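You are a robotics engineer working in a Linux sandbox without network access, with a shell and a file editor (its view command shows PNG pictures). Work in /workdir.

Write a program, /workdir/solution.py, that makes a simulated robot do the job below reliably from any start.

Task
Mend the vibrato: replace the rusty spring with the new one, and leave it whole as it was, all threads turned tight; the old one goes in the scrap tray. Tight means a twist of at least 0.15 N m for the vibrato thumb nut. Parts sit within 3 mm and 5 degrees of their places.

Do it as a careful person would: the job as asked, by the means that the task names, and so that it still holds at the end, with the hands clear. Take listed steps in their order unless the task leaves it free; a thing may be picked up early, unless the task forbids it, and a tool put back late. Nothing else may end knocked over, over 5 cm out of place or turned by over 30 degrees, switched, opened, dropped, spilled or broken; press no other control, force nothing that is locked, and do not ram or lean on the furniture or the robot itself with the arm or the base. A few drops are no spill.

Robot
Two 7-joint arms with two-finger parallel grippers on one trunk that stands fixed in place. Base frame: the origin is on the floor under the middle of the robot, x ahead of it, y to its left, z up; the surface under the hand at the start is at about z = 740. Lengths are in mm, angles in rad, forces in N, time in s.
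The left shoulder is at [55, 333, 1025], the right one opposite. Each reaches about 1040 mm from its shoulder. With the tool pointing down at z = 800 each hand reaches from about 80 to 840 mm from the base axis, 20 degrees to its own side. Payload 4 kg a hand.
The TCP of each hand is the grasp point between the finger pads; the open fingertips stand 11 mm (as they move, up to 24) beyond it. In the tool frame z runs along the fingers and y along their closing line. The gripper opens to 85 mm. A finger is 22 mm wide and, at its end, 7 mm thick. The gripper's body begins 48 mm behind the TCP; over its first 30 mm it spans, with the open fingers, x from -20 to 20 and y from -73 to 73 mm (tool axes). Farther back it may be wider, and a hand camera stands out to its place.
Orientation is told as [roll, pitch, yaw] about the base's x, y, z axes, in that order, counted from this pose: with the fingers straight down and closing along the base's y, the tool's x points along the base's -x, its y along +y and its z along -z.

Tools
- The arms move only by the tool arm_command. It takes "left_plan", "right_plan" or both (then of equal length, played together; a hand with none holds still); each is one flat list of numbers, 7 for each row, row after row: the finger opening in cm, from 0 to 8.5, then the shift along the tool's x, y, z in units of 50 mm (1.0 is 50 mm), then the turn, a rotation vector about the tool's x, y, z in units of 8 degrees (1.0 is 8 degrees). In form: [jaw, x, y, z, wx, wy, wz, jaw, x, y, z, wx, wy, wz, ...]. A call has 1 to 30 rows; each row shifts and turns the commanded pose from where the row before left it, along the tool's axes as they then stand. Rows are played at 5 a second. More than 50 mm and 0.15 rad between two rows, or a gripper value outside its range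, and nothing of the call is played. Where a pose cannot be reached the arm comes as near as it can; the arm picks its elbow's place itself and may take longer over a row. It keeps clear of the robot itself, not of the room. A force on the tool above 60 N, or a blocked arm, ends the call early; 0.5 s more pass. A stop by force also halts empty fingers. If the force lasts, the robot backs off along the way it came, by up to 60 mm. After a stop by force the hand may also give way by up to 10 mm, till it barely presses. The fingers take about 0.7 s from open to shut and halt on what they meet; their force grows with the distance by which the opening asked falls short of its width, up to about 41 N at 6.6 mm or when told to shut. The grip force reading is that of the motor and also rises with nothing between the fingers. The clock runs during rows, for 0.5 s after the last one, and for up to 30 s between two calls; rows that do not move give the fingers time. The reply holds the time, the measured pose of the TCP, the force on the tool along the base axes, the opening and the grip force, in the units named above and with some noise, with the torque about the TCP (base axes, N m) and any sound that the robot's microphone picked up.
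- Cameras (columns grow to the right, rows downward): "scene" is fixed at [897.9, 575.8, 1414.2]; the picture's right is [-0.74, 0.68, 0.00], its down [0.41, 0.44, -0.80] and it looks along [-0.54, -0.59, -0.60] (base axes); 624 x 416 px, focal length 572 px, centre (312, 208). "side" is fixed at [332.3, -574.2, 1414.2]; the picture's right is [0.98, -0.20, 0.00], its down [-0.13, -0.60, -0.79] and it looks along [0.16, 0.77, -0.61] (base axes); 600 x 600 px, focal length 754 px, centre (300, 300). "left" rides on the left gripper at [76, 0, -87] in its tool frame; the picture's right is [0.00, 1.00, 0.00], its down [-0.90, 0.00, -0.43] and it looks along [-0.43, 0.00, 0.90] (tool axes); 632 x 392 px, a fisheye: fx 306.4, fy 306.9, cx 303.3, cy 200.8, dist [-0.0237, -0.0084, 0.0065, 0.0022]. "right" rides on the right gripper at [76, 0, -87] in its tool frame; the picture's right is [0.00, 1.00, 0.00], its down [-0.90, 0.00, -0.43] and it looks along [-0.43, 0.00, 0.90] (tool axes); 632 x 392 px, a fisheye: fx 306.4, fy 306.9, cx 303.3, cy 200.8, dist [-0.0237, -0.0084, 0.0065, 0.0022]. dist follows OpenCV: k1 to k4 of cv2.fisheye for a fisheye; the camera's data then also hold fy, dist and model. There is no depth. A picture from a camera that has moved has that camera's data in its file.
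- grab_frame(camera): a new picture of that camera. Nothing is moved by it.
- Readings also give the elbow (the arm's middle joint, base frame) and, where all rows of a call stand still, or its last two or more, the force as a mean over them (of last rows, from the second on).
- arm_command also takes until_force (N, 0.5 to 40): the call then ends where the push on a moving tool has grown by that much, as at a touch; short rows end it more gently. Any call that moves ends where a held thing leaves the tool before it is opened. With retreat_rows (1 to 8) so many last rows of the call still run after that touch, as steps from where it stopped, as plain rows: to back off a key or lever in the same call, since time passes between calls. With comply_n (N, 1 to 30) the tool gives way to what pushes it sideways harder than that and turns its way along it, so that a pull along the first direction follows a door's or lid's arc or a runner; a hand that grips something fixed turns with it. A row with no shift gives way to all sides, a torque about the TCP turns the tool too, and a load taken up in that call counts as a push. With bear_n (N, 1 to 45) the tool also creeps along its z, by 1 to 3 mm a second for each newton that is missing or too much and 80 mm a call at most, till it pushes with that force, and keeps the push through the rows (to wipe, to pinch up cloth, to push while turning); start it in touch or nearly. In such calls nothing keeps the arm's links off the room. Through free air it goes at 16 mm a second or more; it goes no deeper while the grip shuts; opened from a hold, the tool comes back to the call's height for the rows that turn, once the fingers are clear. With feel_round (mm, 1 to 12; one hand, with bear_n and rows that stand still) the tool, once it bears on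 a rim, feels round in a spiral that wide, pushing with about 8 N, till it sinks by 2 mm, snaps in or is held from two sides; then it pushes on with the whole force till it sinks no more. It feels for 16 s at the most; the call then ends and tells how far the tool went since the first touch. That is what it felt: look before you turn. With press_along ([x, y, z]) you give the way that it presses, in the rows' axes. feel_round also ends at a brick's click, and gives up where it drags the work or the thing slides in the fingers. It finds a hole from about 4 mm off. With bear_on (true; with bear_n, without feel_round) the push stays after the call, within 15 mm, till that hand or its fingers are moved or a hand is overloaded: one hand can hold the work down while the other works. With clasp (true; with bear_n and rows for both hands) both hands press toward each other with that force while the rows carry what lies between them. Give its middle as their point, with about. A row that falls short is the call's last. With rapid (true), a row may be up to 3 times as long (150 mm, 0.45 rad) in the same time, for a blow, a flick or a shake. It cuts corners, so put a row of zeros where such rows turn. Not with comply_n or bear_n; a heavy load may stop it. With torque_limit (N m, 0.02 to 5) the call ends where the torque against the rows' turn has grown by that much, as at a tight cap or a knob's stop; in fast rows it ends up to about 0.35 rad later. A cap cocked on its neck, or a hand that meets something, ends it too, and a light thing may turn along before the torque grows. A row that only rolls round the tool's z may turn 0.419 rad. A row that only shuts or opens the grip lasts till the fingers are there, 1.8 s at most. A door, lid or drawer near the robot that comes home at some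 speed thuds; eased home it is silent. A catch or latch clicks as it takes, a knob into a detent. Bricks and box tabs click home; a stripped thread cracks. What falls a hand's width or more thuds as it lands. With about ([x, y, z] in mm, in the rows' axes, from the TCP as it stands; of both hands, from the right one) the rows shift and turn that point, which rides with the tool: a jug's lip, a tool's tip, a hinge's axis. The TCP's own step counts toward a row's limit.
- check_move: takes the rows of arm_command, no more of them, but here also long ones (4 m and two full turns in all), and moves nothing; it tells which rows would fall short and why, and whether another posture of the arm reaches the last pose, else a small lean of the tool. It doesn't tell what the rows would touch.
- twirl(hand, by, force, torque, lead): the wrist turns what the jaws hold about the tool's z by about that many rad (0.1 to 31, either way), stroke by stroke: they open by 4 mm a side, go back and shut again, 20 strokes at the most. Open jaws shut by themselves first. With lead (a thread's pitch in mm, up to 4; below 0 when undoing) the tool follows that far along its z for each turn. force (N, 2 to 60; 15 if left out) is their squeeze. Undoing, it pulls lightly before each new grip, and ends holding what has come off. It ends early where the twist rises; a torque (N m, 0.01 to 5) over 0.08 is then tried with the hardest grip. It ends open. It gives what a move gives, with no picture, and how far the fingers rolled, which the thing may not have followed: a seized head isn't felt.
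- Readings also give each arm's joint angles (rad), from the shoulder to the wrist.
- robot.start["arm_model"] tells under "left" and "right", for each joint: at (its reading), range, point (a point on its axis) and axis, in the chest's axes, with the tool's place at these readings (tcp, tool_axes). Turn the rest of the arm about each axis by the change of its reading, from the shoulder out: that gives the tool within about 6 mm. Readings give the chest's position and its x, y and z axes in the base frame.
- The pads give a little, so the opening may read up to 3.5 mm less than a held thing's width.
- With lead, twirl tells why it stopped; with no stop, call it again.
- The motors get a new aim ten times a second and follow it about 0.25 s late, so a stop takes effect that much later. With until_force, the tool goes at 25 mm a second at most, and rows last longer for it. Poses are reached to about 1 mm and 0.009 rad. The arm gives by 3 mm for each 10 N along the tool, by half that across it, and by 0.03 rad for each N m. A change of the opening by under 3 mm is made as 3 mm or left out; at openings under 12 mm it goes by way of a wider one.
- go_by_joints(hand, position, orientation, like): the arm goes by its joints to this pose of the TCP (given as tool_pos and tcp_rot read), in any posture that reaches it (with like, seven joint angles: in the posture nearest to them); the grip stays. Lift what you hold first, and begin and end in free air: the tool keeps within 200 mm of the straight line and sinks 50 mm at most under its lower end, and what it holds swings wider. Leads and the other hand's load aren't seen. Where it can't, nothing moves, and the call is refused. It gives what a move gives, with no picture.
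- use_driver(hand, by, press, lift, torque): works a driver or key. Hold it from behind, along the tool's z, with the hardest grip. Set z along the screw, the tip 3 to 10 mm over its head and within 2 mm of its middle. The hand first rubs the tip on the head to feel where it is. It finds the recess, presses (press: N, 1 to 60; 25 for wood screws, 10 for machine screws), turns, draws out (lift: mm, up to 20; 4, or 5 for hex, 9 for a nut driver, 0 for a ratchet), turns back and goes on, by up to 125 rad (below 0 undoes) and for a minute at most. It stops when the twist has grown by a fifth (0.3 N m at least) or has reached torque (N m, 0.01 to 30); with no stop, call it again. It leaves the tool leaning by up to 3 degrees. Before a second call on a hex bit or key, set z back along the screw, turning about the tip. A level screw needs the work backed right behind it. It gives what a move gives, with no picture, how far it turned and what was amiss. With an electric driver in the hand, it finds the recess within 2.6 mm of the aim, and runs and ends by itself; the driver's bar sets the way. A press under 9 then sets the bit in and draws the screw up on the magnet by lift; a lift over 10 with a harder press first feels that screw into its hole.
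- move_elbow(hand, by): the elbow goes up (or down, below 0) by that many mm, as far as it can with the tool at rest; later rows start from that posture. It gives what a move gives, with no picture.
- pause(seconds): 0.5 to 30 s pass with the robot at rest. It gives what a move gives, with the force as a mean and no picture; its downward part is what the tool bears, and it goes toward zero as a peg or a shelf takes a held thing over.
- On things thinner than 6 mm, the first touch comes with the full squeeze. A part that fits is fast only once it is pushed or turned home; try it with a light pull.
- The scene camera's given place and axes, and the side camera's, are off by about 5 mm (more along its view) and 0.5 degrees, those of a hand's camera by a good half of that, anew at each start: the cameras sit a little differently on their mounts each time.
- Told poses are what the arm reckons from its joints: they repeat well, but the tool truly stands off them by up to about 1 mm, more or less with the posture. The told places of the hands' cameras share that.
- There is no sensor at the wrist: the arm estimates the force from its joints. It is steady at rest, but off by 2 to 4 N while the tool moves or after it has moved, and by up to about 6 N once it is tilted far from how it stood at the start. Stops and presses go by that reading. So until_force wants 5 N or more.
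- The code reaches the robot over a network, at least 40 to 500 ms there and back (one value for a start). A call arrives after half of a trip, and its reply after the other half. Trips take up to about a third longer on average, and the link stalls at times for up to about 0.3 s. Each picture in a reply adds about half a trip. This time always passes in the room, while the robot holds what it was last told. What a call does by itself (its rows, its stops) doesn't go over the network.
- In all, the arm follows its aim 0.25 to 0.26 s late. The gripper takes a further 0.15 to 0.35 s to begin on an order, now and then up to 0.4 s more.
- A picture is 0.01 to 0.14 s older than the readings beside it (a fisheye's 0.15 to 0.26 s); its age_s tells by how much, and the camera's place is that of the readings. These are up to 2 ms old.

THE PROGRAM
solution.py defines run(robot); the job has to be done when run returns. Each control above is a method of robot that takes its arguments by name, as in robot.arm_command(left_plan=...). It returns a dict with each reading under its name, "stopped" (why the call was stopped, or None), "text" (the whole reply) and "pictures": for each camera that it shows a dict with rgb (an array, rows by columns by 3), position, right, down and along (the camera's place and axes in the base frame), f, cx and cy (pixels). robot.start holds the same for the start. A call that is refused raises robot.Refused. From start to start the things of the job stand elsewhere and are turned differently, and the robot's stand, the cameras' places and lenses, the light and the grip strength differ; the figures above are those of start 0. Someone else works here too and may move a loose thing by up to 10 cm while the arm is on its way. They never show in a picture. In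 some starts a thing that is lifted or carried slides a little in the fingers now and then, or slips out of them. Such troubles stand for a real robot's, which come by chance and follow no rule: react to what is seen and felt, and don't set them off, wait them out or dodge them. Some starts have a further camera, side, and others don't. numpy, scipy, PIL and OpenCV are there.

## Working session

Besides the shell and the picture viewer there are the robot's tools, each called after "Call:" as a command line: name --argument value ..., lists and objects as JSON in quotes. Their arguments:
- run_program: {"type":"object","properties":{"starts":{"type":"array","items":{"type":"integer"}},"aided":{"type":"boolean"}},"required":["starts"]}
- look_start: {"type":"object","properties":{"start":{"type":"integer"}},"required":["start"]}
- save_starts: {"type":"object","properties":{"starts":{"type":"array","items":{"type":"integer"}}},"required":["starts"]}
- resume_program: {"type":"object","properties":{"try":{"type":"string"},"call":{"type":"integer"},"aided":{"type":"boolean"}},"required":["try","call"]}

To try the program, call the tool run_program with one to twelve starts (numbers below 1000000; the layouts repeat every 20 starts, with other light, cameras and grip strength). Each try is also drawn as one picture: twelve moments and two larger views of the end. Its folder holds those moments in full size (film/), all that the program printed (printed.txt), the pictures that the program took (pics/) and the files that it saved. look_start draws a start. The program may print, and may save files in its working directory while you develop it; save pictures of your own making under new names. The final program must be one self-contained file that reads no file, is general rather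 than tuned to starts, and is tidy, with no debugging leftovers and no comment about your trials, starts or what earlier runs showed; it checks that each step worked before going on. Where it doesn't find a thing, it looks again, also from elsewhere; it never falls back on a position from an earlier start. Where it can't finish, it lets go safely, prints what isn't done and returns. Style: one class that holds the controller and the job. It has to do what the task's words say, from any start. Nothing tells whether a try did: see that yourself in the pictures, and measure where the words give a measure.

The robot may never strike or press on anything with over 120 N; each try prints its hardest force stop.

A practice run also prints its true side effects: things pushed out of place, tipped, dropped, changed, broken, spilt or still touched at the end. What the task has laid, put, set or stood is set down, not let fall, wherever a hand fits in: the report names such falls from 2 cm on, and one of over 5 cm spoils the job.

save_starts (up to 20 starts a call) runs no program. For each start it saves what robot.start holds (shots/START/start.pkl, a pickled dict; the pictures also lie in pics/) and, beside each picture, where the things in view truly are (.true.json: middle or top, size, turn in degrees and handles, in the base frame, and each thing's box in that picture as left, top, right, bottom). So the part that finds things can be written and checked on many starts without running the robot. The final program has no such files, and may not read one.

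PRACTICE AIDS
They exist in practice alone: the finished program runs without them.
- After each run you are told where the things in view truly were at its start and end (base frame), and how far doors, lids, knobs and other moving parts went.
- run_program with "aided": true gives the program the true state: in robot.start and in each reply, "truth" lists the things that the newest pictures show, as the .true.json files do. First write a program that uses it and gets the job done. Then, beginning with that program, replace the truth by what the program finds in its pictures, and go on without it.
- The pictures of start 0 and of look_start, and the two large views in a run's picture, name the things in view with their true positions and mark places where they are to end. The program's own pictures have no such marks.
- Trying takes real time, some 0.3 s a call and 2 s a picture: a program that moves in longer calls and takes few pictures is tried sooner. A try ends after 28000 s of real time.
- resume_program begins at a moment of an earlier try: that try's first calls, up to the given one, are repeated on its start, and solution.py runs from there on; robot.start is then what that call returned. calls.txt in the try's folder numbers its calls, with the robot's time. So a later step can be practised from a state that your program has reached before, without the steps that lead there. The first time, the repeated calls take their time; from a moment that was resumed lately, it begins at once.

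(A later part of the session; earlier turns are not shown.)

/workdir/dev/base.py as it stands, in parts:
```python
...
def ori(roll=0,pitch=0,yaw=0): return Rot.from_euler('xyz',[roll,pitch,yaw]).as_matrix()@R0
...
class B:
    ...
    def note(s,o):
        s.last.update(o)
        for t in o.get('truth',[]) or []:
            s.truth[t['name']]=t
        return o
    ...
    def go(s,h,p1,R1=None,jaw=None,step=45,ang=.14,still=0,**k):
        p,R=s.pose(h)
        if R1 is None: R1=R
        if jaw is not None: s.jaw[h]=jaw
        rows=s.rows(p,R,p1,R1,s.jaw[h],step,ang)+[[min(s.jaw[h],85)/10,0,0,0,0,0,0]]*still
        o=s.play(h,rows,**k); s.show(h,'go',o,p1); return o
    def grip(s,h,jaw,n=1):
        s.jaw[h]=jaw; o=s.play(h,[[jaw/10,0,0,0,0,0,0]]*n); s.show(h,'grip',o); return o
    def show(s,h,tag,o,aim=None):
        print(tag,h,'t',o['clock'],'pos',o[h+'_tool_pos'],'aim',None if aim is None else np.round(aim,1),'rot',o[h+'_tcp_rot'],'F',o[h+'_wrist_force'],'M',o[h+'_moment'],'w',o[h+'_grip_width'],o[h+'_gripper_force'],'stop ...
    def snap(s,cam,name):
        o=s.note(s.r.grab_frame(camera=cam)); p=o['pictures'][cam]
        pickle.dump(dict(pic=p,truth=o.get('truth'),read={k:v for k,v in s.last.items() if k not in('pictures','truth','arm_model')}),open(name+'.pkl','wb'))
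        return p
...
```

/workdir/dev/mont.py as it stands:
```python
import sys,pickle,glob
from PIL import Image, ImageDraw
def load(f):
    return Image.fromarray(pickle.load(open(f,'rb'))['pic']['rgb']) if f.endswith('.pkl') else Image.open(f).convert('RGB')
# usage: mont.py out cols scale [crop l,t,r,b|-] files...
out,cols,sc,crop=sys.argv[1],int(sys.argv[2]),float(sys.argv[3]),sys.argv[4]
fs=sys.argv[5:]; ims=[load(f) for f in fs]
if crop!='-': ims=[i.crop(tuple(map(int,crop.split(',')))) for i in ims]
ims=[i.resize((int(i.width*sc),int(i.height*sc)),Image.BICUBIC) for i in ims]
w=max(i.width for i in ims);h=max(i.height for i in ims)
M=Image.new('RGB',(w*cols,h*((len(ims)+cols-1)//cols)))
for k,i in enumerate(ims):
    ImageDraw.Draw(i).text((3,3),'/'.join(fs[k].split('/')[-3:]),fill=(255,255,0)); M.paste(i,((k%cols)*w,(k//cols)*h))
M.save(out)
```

View /tmp/a.png

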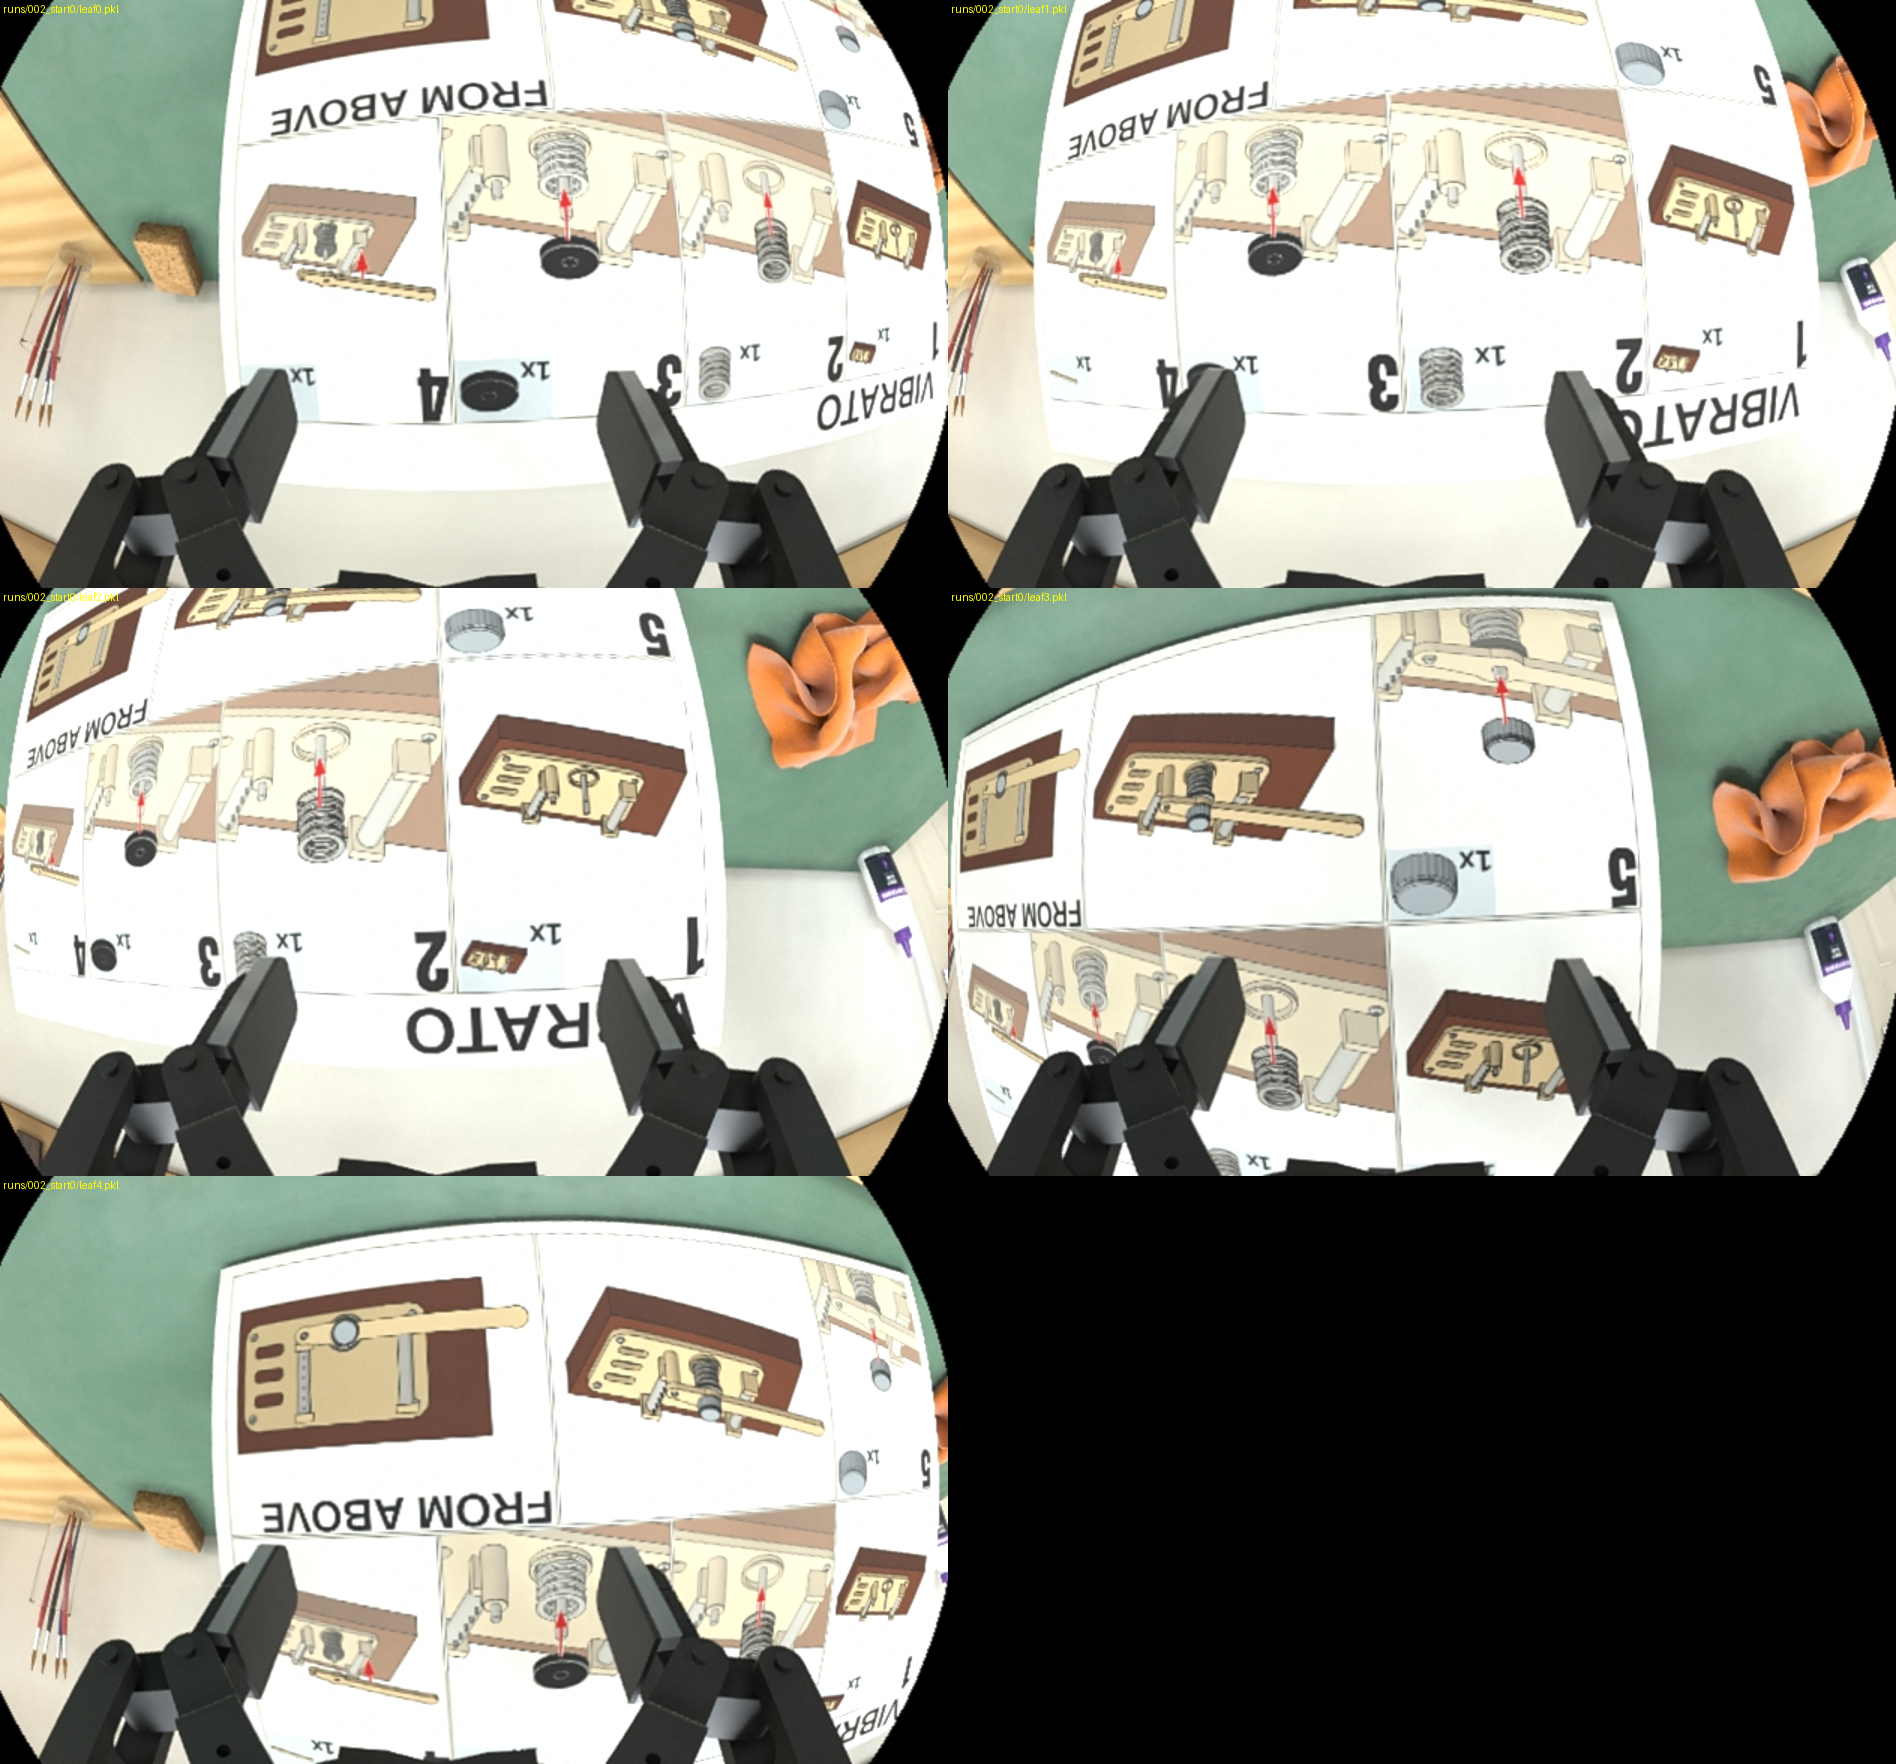

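View /tmp/b.png

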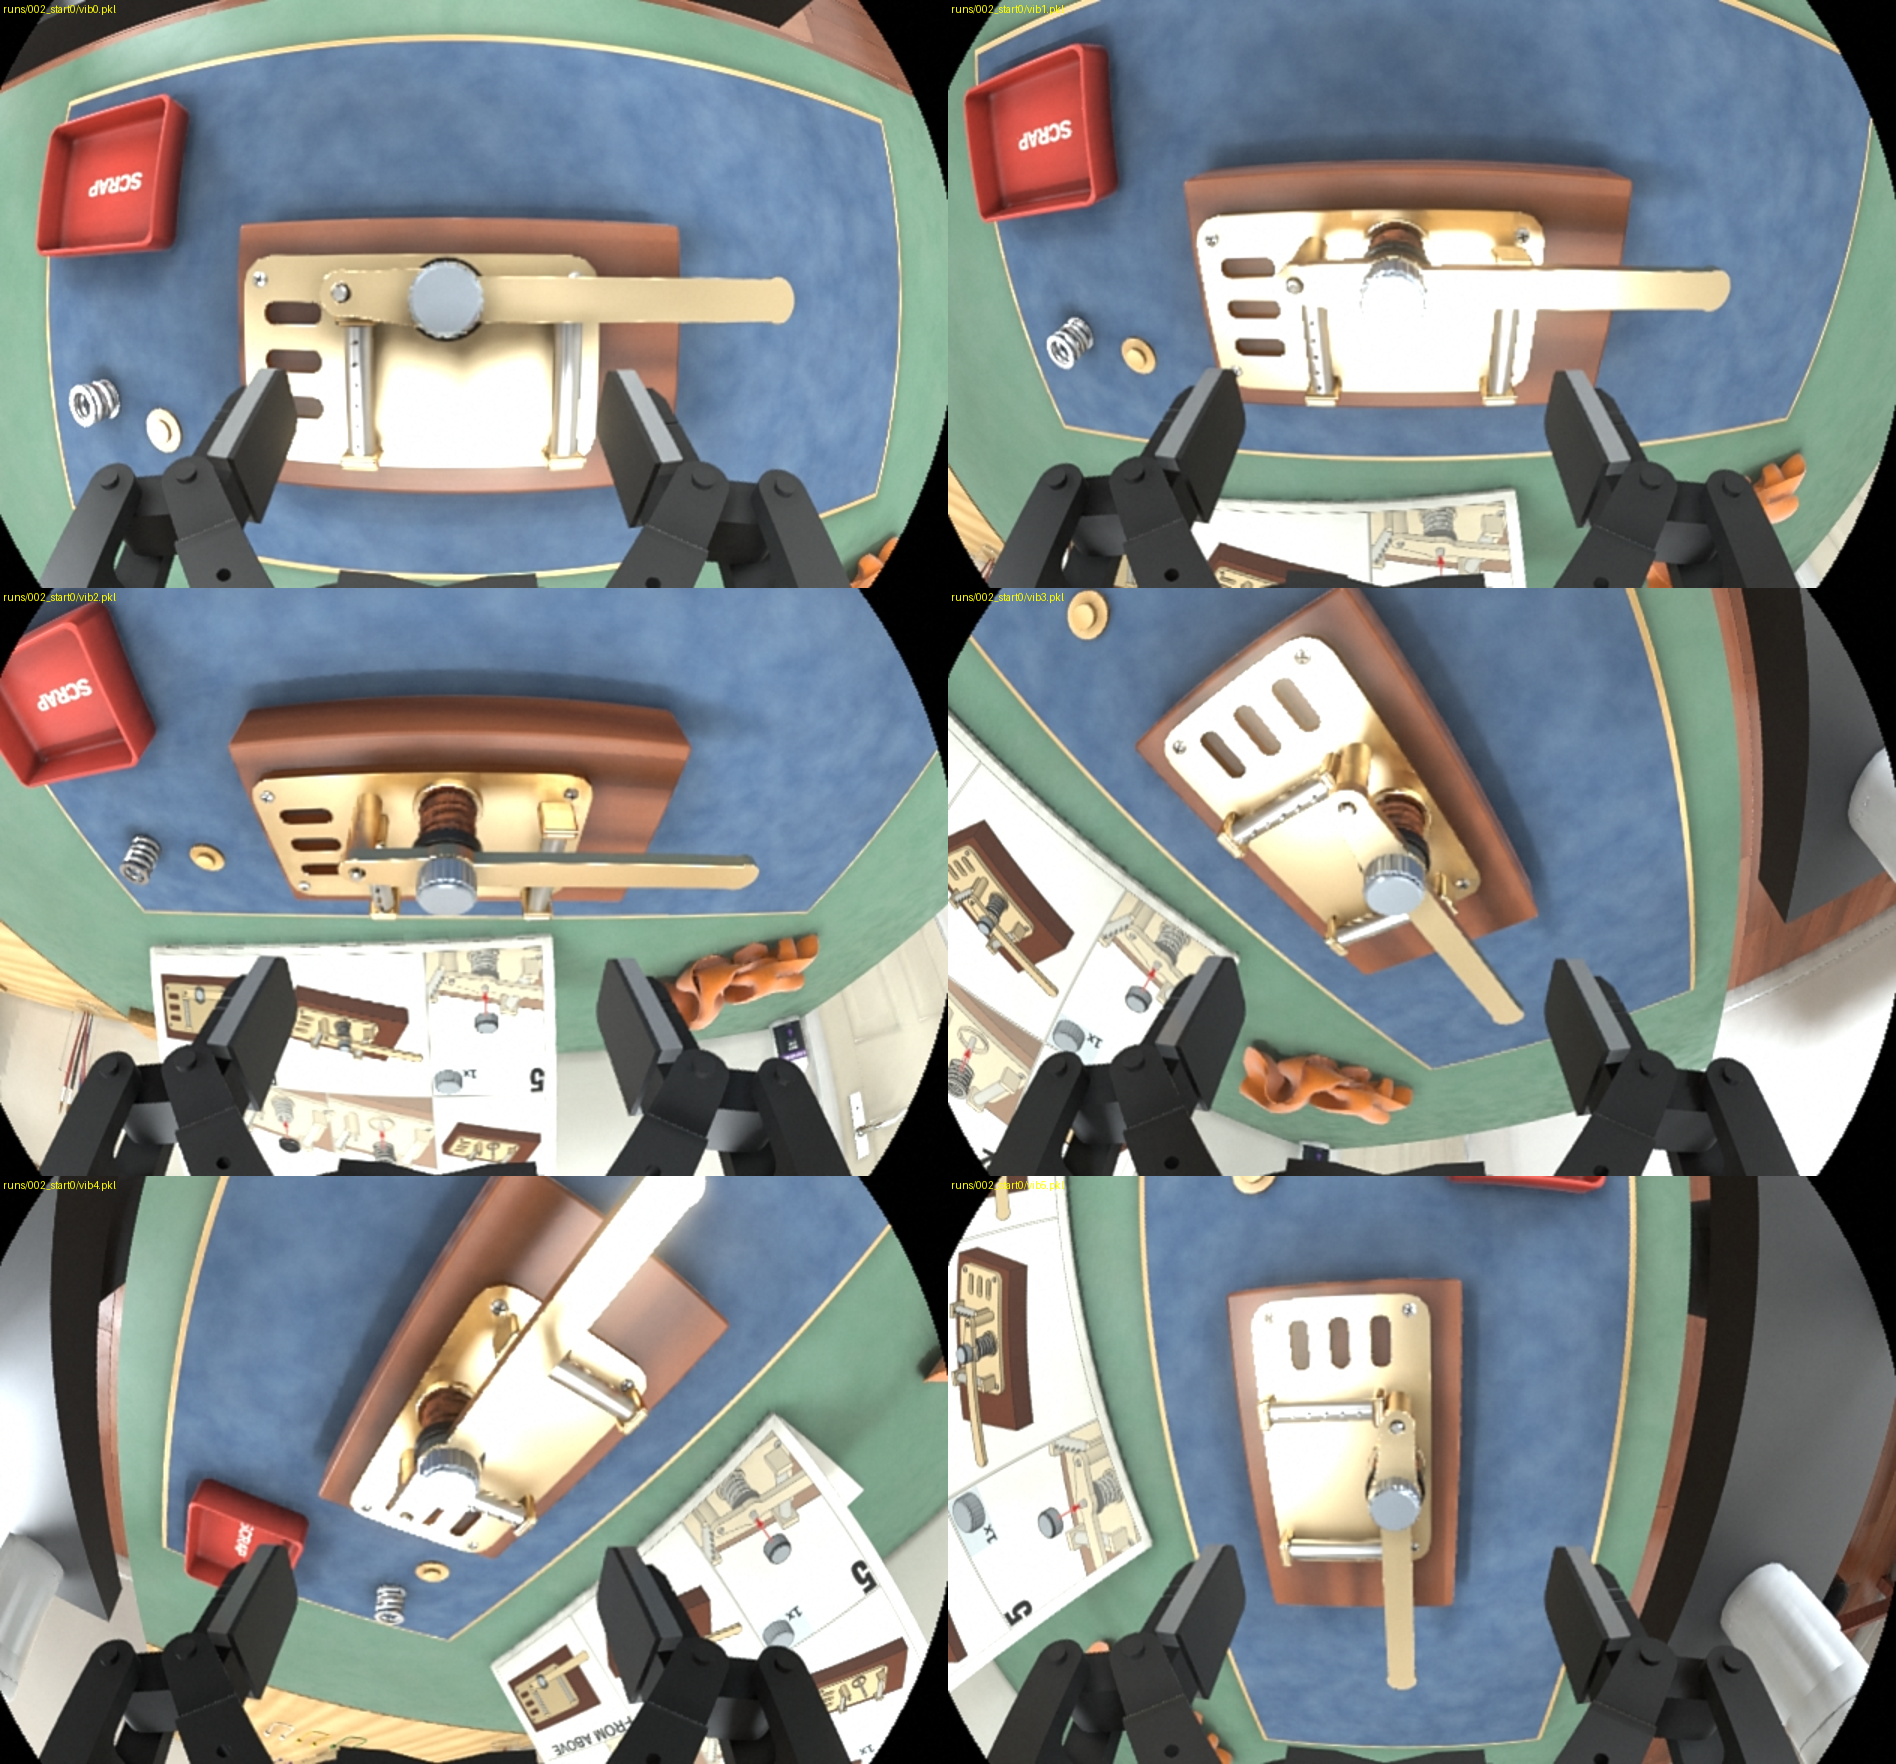

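```bash
cd /workdir; python3 - <<'E'
import pickle
from PIL import Image
L=lambda n:Image.fromarray(pickle.load(open(f'runs/002_start0/{n}.pkl','rb'))['pic']['rgb'])
a=[L('leaf1').crop((140,50,480,220)).rotate(180).resize((1360,680),Image.BICUBIC),L('leaf3').crop((270,0,460,230)).rotate(180).resize((570,690),Image.BICUBIC),L('vib2').crop((200,110,400,230)).rotate(180).resize((1000,600),Image.BICUBIC),L('vib0').crop((200,150,400,270)).resize((900,540),Image.BICUBIC)]
M=Image.new('RGB',(1930,1290))
M.paste(a[0],(0,0));M.paste(a[1],(1360,0));M.paste(a[2],(0,690));M.paste(a[3],(1000,690));M.save('/tmp/a.png')
E
```

```text
(no output)
```

View /tmp/a.png

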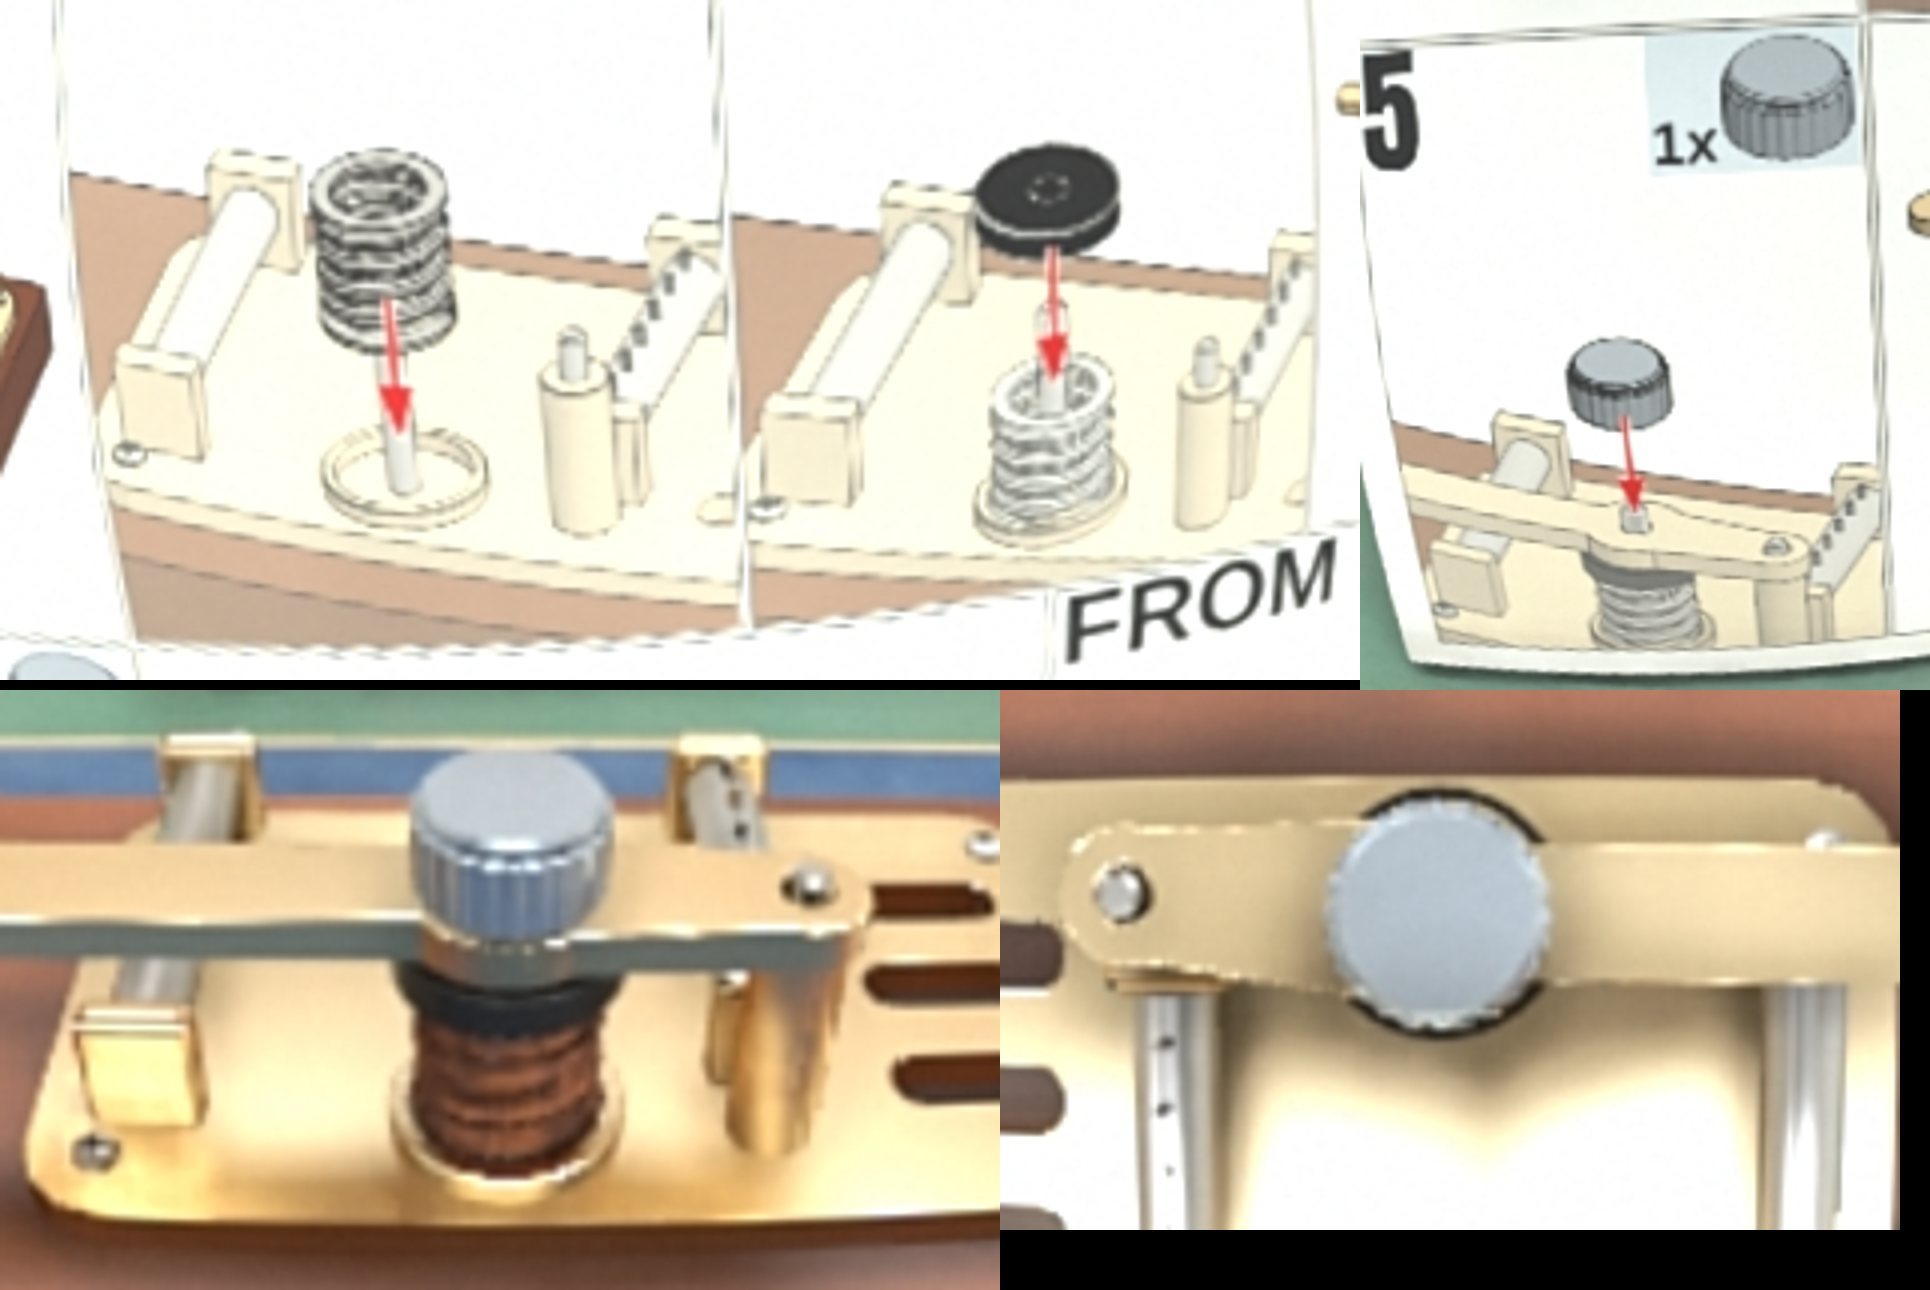

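```bash
cd /workdir; cat > dev/e2.py <<'E'
def run(robot):
    b=B(robot); T=b.truth
    nut=np.array(T['vibrato thumb nut']['centre'])
    h='right'
    b.go('left',[400,480,1100])
    # fingertip length: touch the mat
    for jaw in (30,14):
        b.go(h,[nut[0]+40,nut[1]-300+60,900],ori(),jaw=jaw)
        b.go(h,[nut[0]-20,nut[1]-130,790],ori(),jaw=jaw,still=2)
        o=b.go(h,[nut[0]-20,nut[1]-130,770],step=2,until_force=6); print(o['text'][:300])
        o=b.note(robot.pause(seconds=1)); b.show(h,'pause',o)
        b.go(h,[nut[0]-20,nut[1]-130,900])
    b.go(h,[nut[0],nut[1],900],ori(),jaw=36)
    b.go(h,[nut[0],nut[1],853],ori(),still=2)
    b.snap(h,'a0')
    b.grip(h,18); b.snap(h,'a1')
    for i in range(3):
        o=b.note(robot.twirl(hand=h,by=-12,force=20,lead=-1.0)); b.show(h,'twirl',o); print(o['text']); print({k:v for k,v in o.items() if 'left' not in k and 'right' not in k and k not in('text','truth')})
        b.snap(h,f'a2{i}'); print(T['vibrato thumb nut'])
        if 'off' in o['text']: break
    b.snap('side','s0')
E
cat dev/base.py dev/e2.py > solution.py
```

```text
(no output)
```

Call:
run_program --starts '[0]' --aided true

```text
start 0: the program ran to its end; ended at 236 s after 23 calls; force stops 0; side effects: none; picture: runs/003_start0/film.png
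truly, at the start (base frame, mm): spring middle [482.0, -58.0, 766.0], turned 78.0 degrees; spring cap middle [420.0, 155.0, 818.0], turned -90.0 degrees; vibrato handle middle [420.0, 203.0, 824.0], turned -90.0 degrees; vibrato thumb nut middle [420.0, 155.0, 833.0], turned -90.0 degrees; rusty spring middle [420.0, 155.0, 802.0], turned -90.0 degrees; scrap tray top [351.0, -50.0, 757.0], turned -90.0 degrees; vibrato leaflet middle [735.0, 41.0, 873.0], turned -84.0 degrees; red scrap dish middle [351.0, -50.0, 766.0], turned -90.0 degrees; spring vibrato middle [446.0, 160.0, 793.0], turned -90.0 degrees; vibrato work board middle [426.0, 185.0, 750.0], turned -90.0 degrees
truly, at the end (base frame, mm): spring middle [482.0, -58.0, 766.0], turned 78.0 degrees; spring cap middle [420.0, 155.0, 820.0], turned -88.0 degrees; vibrato handle middle [415.0, 201.0, 816.0], turned -84.0 degrees; vibrato thumb nut middle [420.0, 155.0, 839.0], turned 171.0 degrees; rusty spring middle [420.0, 154.0, 802.0], turned -90.0 degrees; scrap tray top [347.0, -50.0, 757.0], turned -88.0 degrees; spring vibrato middle [446.0, 160.0, 793.0], turned -90.0 degrees; vibrato work board middle [426.0, 185.0, 750.0], turned -90.0 degrees; red scrap dish middle [347.0, -50.0, 766.0], turned -88.0 degrees; vibrato leaflet middle [735.0, 41.0, 873.0], turned -84.0 degrees
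03] w 32.7 0.0 stop None []
clock: 162.6
left_tool_pos: [400.1, 479.0, 1099.8]
left_tcp_rot: [0.0, -0.001, 0.0]
left_wrist_force: [-0.1, -1.5, -1.1]
left_mean force: [-0.1, -1.47, -0.96]
left_moment: [0.28, 0.0, 0.04]
left_grip_width: 85.1
left_gripper_force: 0.0
left_joint angles: [-1.307, 0.747, -1.822, 1.508, 0.74, 1.785, 2.733]
left_elbow: [121.1, 604.9, 1337.9]
right_tool_pos: [419.6, 153.9, 857.4]
right_tcp_rot: [0.023, -0.004, -1.133]
right_wrist_force: [-0.1, -0.5, 0.0]
right_mean force: [-0.18, -0.45, 0.15]
right_moment: [0.02, 0.11, 0.03]
right_grip_width: 32.7
right_gripper_force: 0.0
right_joint angles: [0.773, 0.876, -0.344, 1.169, 0.309, 1.127, 0.878]
right_elbow: [293.9, -109.0, 1296.0]
chest position: [-0.1, 0.0, 1024.7]
chest axes: [[1.0, 0.0, 0.0], [0.0, 1.0, 0.0], [0.0, 0.0, 1.0]]
fingers rolled: -12.008
strokes: 6
{'stopped': None, 'clock': 162.6, 'chest position': [-0.1, 0.0, 1024.7], 'chest axes': [[1.0, 0.0, 0.0], [0.0, 1.0, 0.0], [0.0, 0.0, 1.0]], 'fingers rolled': -12.008, 'strokes': 6, 'pictures': {}}
{'name': 'vibrato thumb nut', 'centre': [420.0, 155.0, 837.0], 'size': [22.0, 22.0, 12.0], 'yaw': -155.0, 'tilt': 0, 'foot_top_z': [831.0, 843.0]}
twirl right t 235.3 pos [419.6, 154.1, 859.7] aim None rot [0.026, 0.012, -1.693] F [-0.3, 0.3, -0.8] M [-0.12, -0.18, 0.03] w 32.7 0.1 stop None []
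clock: 235.3
left_tool_pos: [400.1, 479.0, 1099.8]
left_tcp_rot: [0.0, -0.001, 0.0]
left_wrist_force: [0.2, -0.2, -0.9]
left_mean force: [0.21, -0.22, -0.77]
left_moment: [0.16, -0.01, 0.04]
left_grip_width: 85.1
left_gripper_force: 0.0
left_joint angles: [-1.307, 0.747, -1.822, 1.508, 0.74, 1.785, 2.733]
left_elbow: [121.1, 604.9, 1337.9]
right_tool_pos: [419.6, 154.1, 859.7]
right_tcp_rot: [0.026, 0.012, -1.693]
right_wrist_force: [-0.3, 0.3, -0.8]
right_mean force: [-0.37, 0.31, -0.66]
right_moment: [-0.12, -0.18, 0.03]
right_grip_width: 32.7
right_gripper_force: 0.1
right_joint angles: [0.829, 0.855, -0.225, 1.176, 0.209, 1.11, 0.38]
right_elbow: [278.1, -100.0, 1301.9]
chest position: [-0.1, 0.0, 1024.7]
chest axes: [[1.0, 0.0, 0.0], [0.0, 1.0, 0.0], [0.0, 0.0, 1.0]]
fingers rolled: -12.008
strokes: 6
{'stopped': None, 'clock': 235.3, 'chest position': [-0.1, 0.0, 1024.7], 'chest axes': [[1.0, 0.0, 0.0], [0.0, 1.0, 0.0], [0.0, 0.0, 1.0]], 'fingers rolled': -12.008, 'strokes': 6, 'pictures': {}}
{'name': 'vibrato thumb nut', 'centre': [420.0, 155.0, 839.0], 'size': [22.0, 22.0, 12.0], 'yaw': 171.0, 'tilt': 0, 'foot_top_z': [833.0, 845.0]}
```

```bash
cd /workdir; grep -E "^(go|pause|grip|twirl|\{)" runs/003_start0/printed.txt | cut -c1-330; python3 dev/mont.py /tmp/a.png 3 1 - runs/003_start0/a*.pkl runs/003_start0/s0.pkl
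```

```text
go left t 2.0 pos [400.1, 478.9, 1099.8] aim [ 400  480 1100] rot [0.0, -0.001, 0.0] F [0.0, 1.3, -0.2] M [-0.17, 0.19, -0.02] w 85.1 0.0 stop None []
go right t 4.0 pos [460.0, -84.5, 900.8] aim [460. -85. 900.] rot [-0.005, 0.0, 0.0] F [0.4, -0.2, -0.1] M [-0.25, -0.02, 0.11] w 30.0 0.0 stop None []
go right t 5.9 pos [400.5, 25.2, 790.1] aim [400.  25. 790.] rot [0.002, -0.002, 0.0] F [-0.6, -0.6, 1.0] M [-0.01, -0.16, 0.22] w 30.0 0.2 stop None []
go right t 8.9 pos [399.9, 26.1, 776.1] aim [400.  25. 770.] rot [0.0, 0.0, 0.0] F [0.8, 0.4, 1.1] M [-0.19, 0.15, 0.15] w 30.0 0.3 stop stopped in row 11 (right hand): the force on the tool changed by as much as was asked; the commanded pose now lies on the row's line, as far along as the tool got []
pause right t 10.6 pos [400.2, 26.2, 776.1] aim None rot [0.002, -0.002, 0.0] F [1.2, 0.8, 0.5] M [-0.18, 0.13, 0.15] w 30.0 0.0 stop None []
go right t 11.8 pos [399.7, 23.7, 900.5] aim [400.  25. 900.] rot [0.003, -0.003, 0.0] F [-0.2, 0.9, -0.7] M [-0.27, -0.03, 0.08] w 30.0 0.0 stop None []
go right t 13.1 pos [459.8, -85.7, 899.6] aim [460. -85. 900.] rot [0.005, 0.002, 0.002] F [-0.8, 0.4, 0.3] M [-0.28, 0.04, 0.05] w 14.1 0.0 stop None []
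go right t 15.0 pos [400.5, 26.0, 789.7] aim [400.  25. 790.] rot [0.0, 0.002, -0.002] F [-0.4, -0.2, 0.0] M [-0.07, -0.14, 0.17] w 14.1 0.0 stop None []
go right t 17.5 pos [400.5, 25.1, 777.0] aim [400.  25. 770.] rot [0.0, 0.002, -0.004] F [-1.2, -0.2, 1.6] M [-0.14, -0.16, 0.21] w 14.1 0.2 stop stopped in row 9 (right hand): the force on the tool changed by as much as was asked; the commanded pose now lies on the row's line, as far along as the tool got []
pause right t 19.2 pos [400.6, 25.3, 777.0] aim None rot [0.0, 0.002, -0.002] F [-0.8, 0.2, 0.7] M [-0.15, -0.11, 0.21] w 14.1 0.2 stop None []
go right t 20.6 pos [400.4, 25.1, 900.6] aim [400.  25. 900.] rot [0.001, 0.002, -0.004] F [0.2, 0.6, -0.1] M [-0.15, -0.09, -0.07] w 14.1 0.1 stop None []
go right t 21.9 pos [419.2, 155.1, 898.8] aim [420. 155. 900.] rot [-0.003, 0.004, -0.003] F [-0.1, -0.2, 0.1] M [-0.22, -0.25, 0.09] w 36.1 0.0 stop None []
go right t 23.5 pos [420.6, 154.7, 853.2] aim [420. 155. 853.] rot [-0.003, -0.007, 0.007] F [-1.1, -0.4, -0.5] M [-0.05, -0.06, 0.17] w 36.1 0.1 stop None []
grip right t 25.5 pos [420.6, 154.3, 853.5] aim None rot [-0.003, -0.007, 0.007] F [-0.5, 0.1, 0.3] M [-0.18, 0.02, 0.19] w 22.0 19.5 stop None []
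twirl right t 93.3 pos [419.8, 154.2, 855.6] aim None rot [0.009, -0.004, -0.567] F [0.6, 0.5, 0.0] M [-0.22, -0.05, 0.06] w 32.7 0.0 stop None []
{'stopped': None, 'clock': 93.3, 'chest position': [-0.1, 0.0, 1024.7], 'chest axes': [[1.0, 0.0, 0.0], [0.0, 1.0, 0.0], [0.0, 0.0, 1.0]], 'fingers rolled': -12.008, 'strokes': 5, 'pictures': {}}
{'name': 'vibrato thumb nut', 'centre': [420.0, 155.0, 835.0], 'size': [22.0, 22.0, 12.0], 'yaw': -123.0, 'tilt': 0, 'foot_top_z': [829.0, 841.0]}
twirl right t 162.6 pos [419.6, 153.9, 857.4] aim None rot [0.023, -0.004, -1.133] F [-0.1, -0.5, 0.0] M [0.02, 0.11, 0.03] w 32.7 0.0 stop None []
{'stopped': None, 'clock': 162.6, 'chest position': [-0.1, 0.0, 1024.7], 'chest axes': [[1.0, 0.0, 0.0], [0.0, 1.0, 0.0], [0.0, 0.0, 1.0]], 'fingers rolled': -12.008, 'strokes': 6, 'pictures': {}}
{'name': 'vibrato thumb nut', 'centre': [420.0, 155.0, 837.0], 'size': [22.0, 22.0, 12.0], 'yaw': -155.0, 'tilt': 0, 'foot_top_z': [831.0, 843.0]}
twirl right t 235.3 pos [419.6, 154.1, 859.7] aim None rot [0.026, 0.012, -1.693] F [-0.3, 0.3, -0.8] M [-0.12, -0.18, 0.03] w 32.7 0.1 stop None []
{'stopped': None, 'clock': 235.3, 'chest position': [-0.1, 0.0, 1024.7], 'chest axes': [[1.0, 0.0, 0.0], [0.0, 1.0, 0.0], [0.0, 0.0, 1.0]], 'fingers rolled': -12.008, 'strokes': 6, 'pictures': {}}
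{'name': 'vibrato thumb nut', 'centre': [420.0, 155.0, 839.0], 'size': [22.0, 22.0, 12.0], 'yaw': 171.0, 'tilt': 0, 'foot_top_z': [833.0, 845.0]}
```

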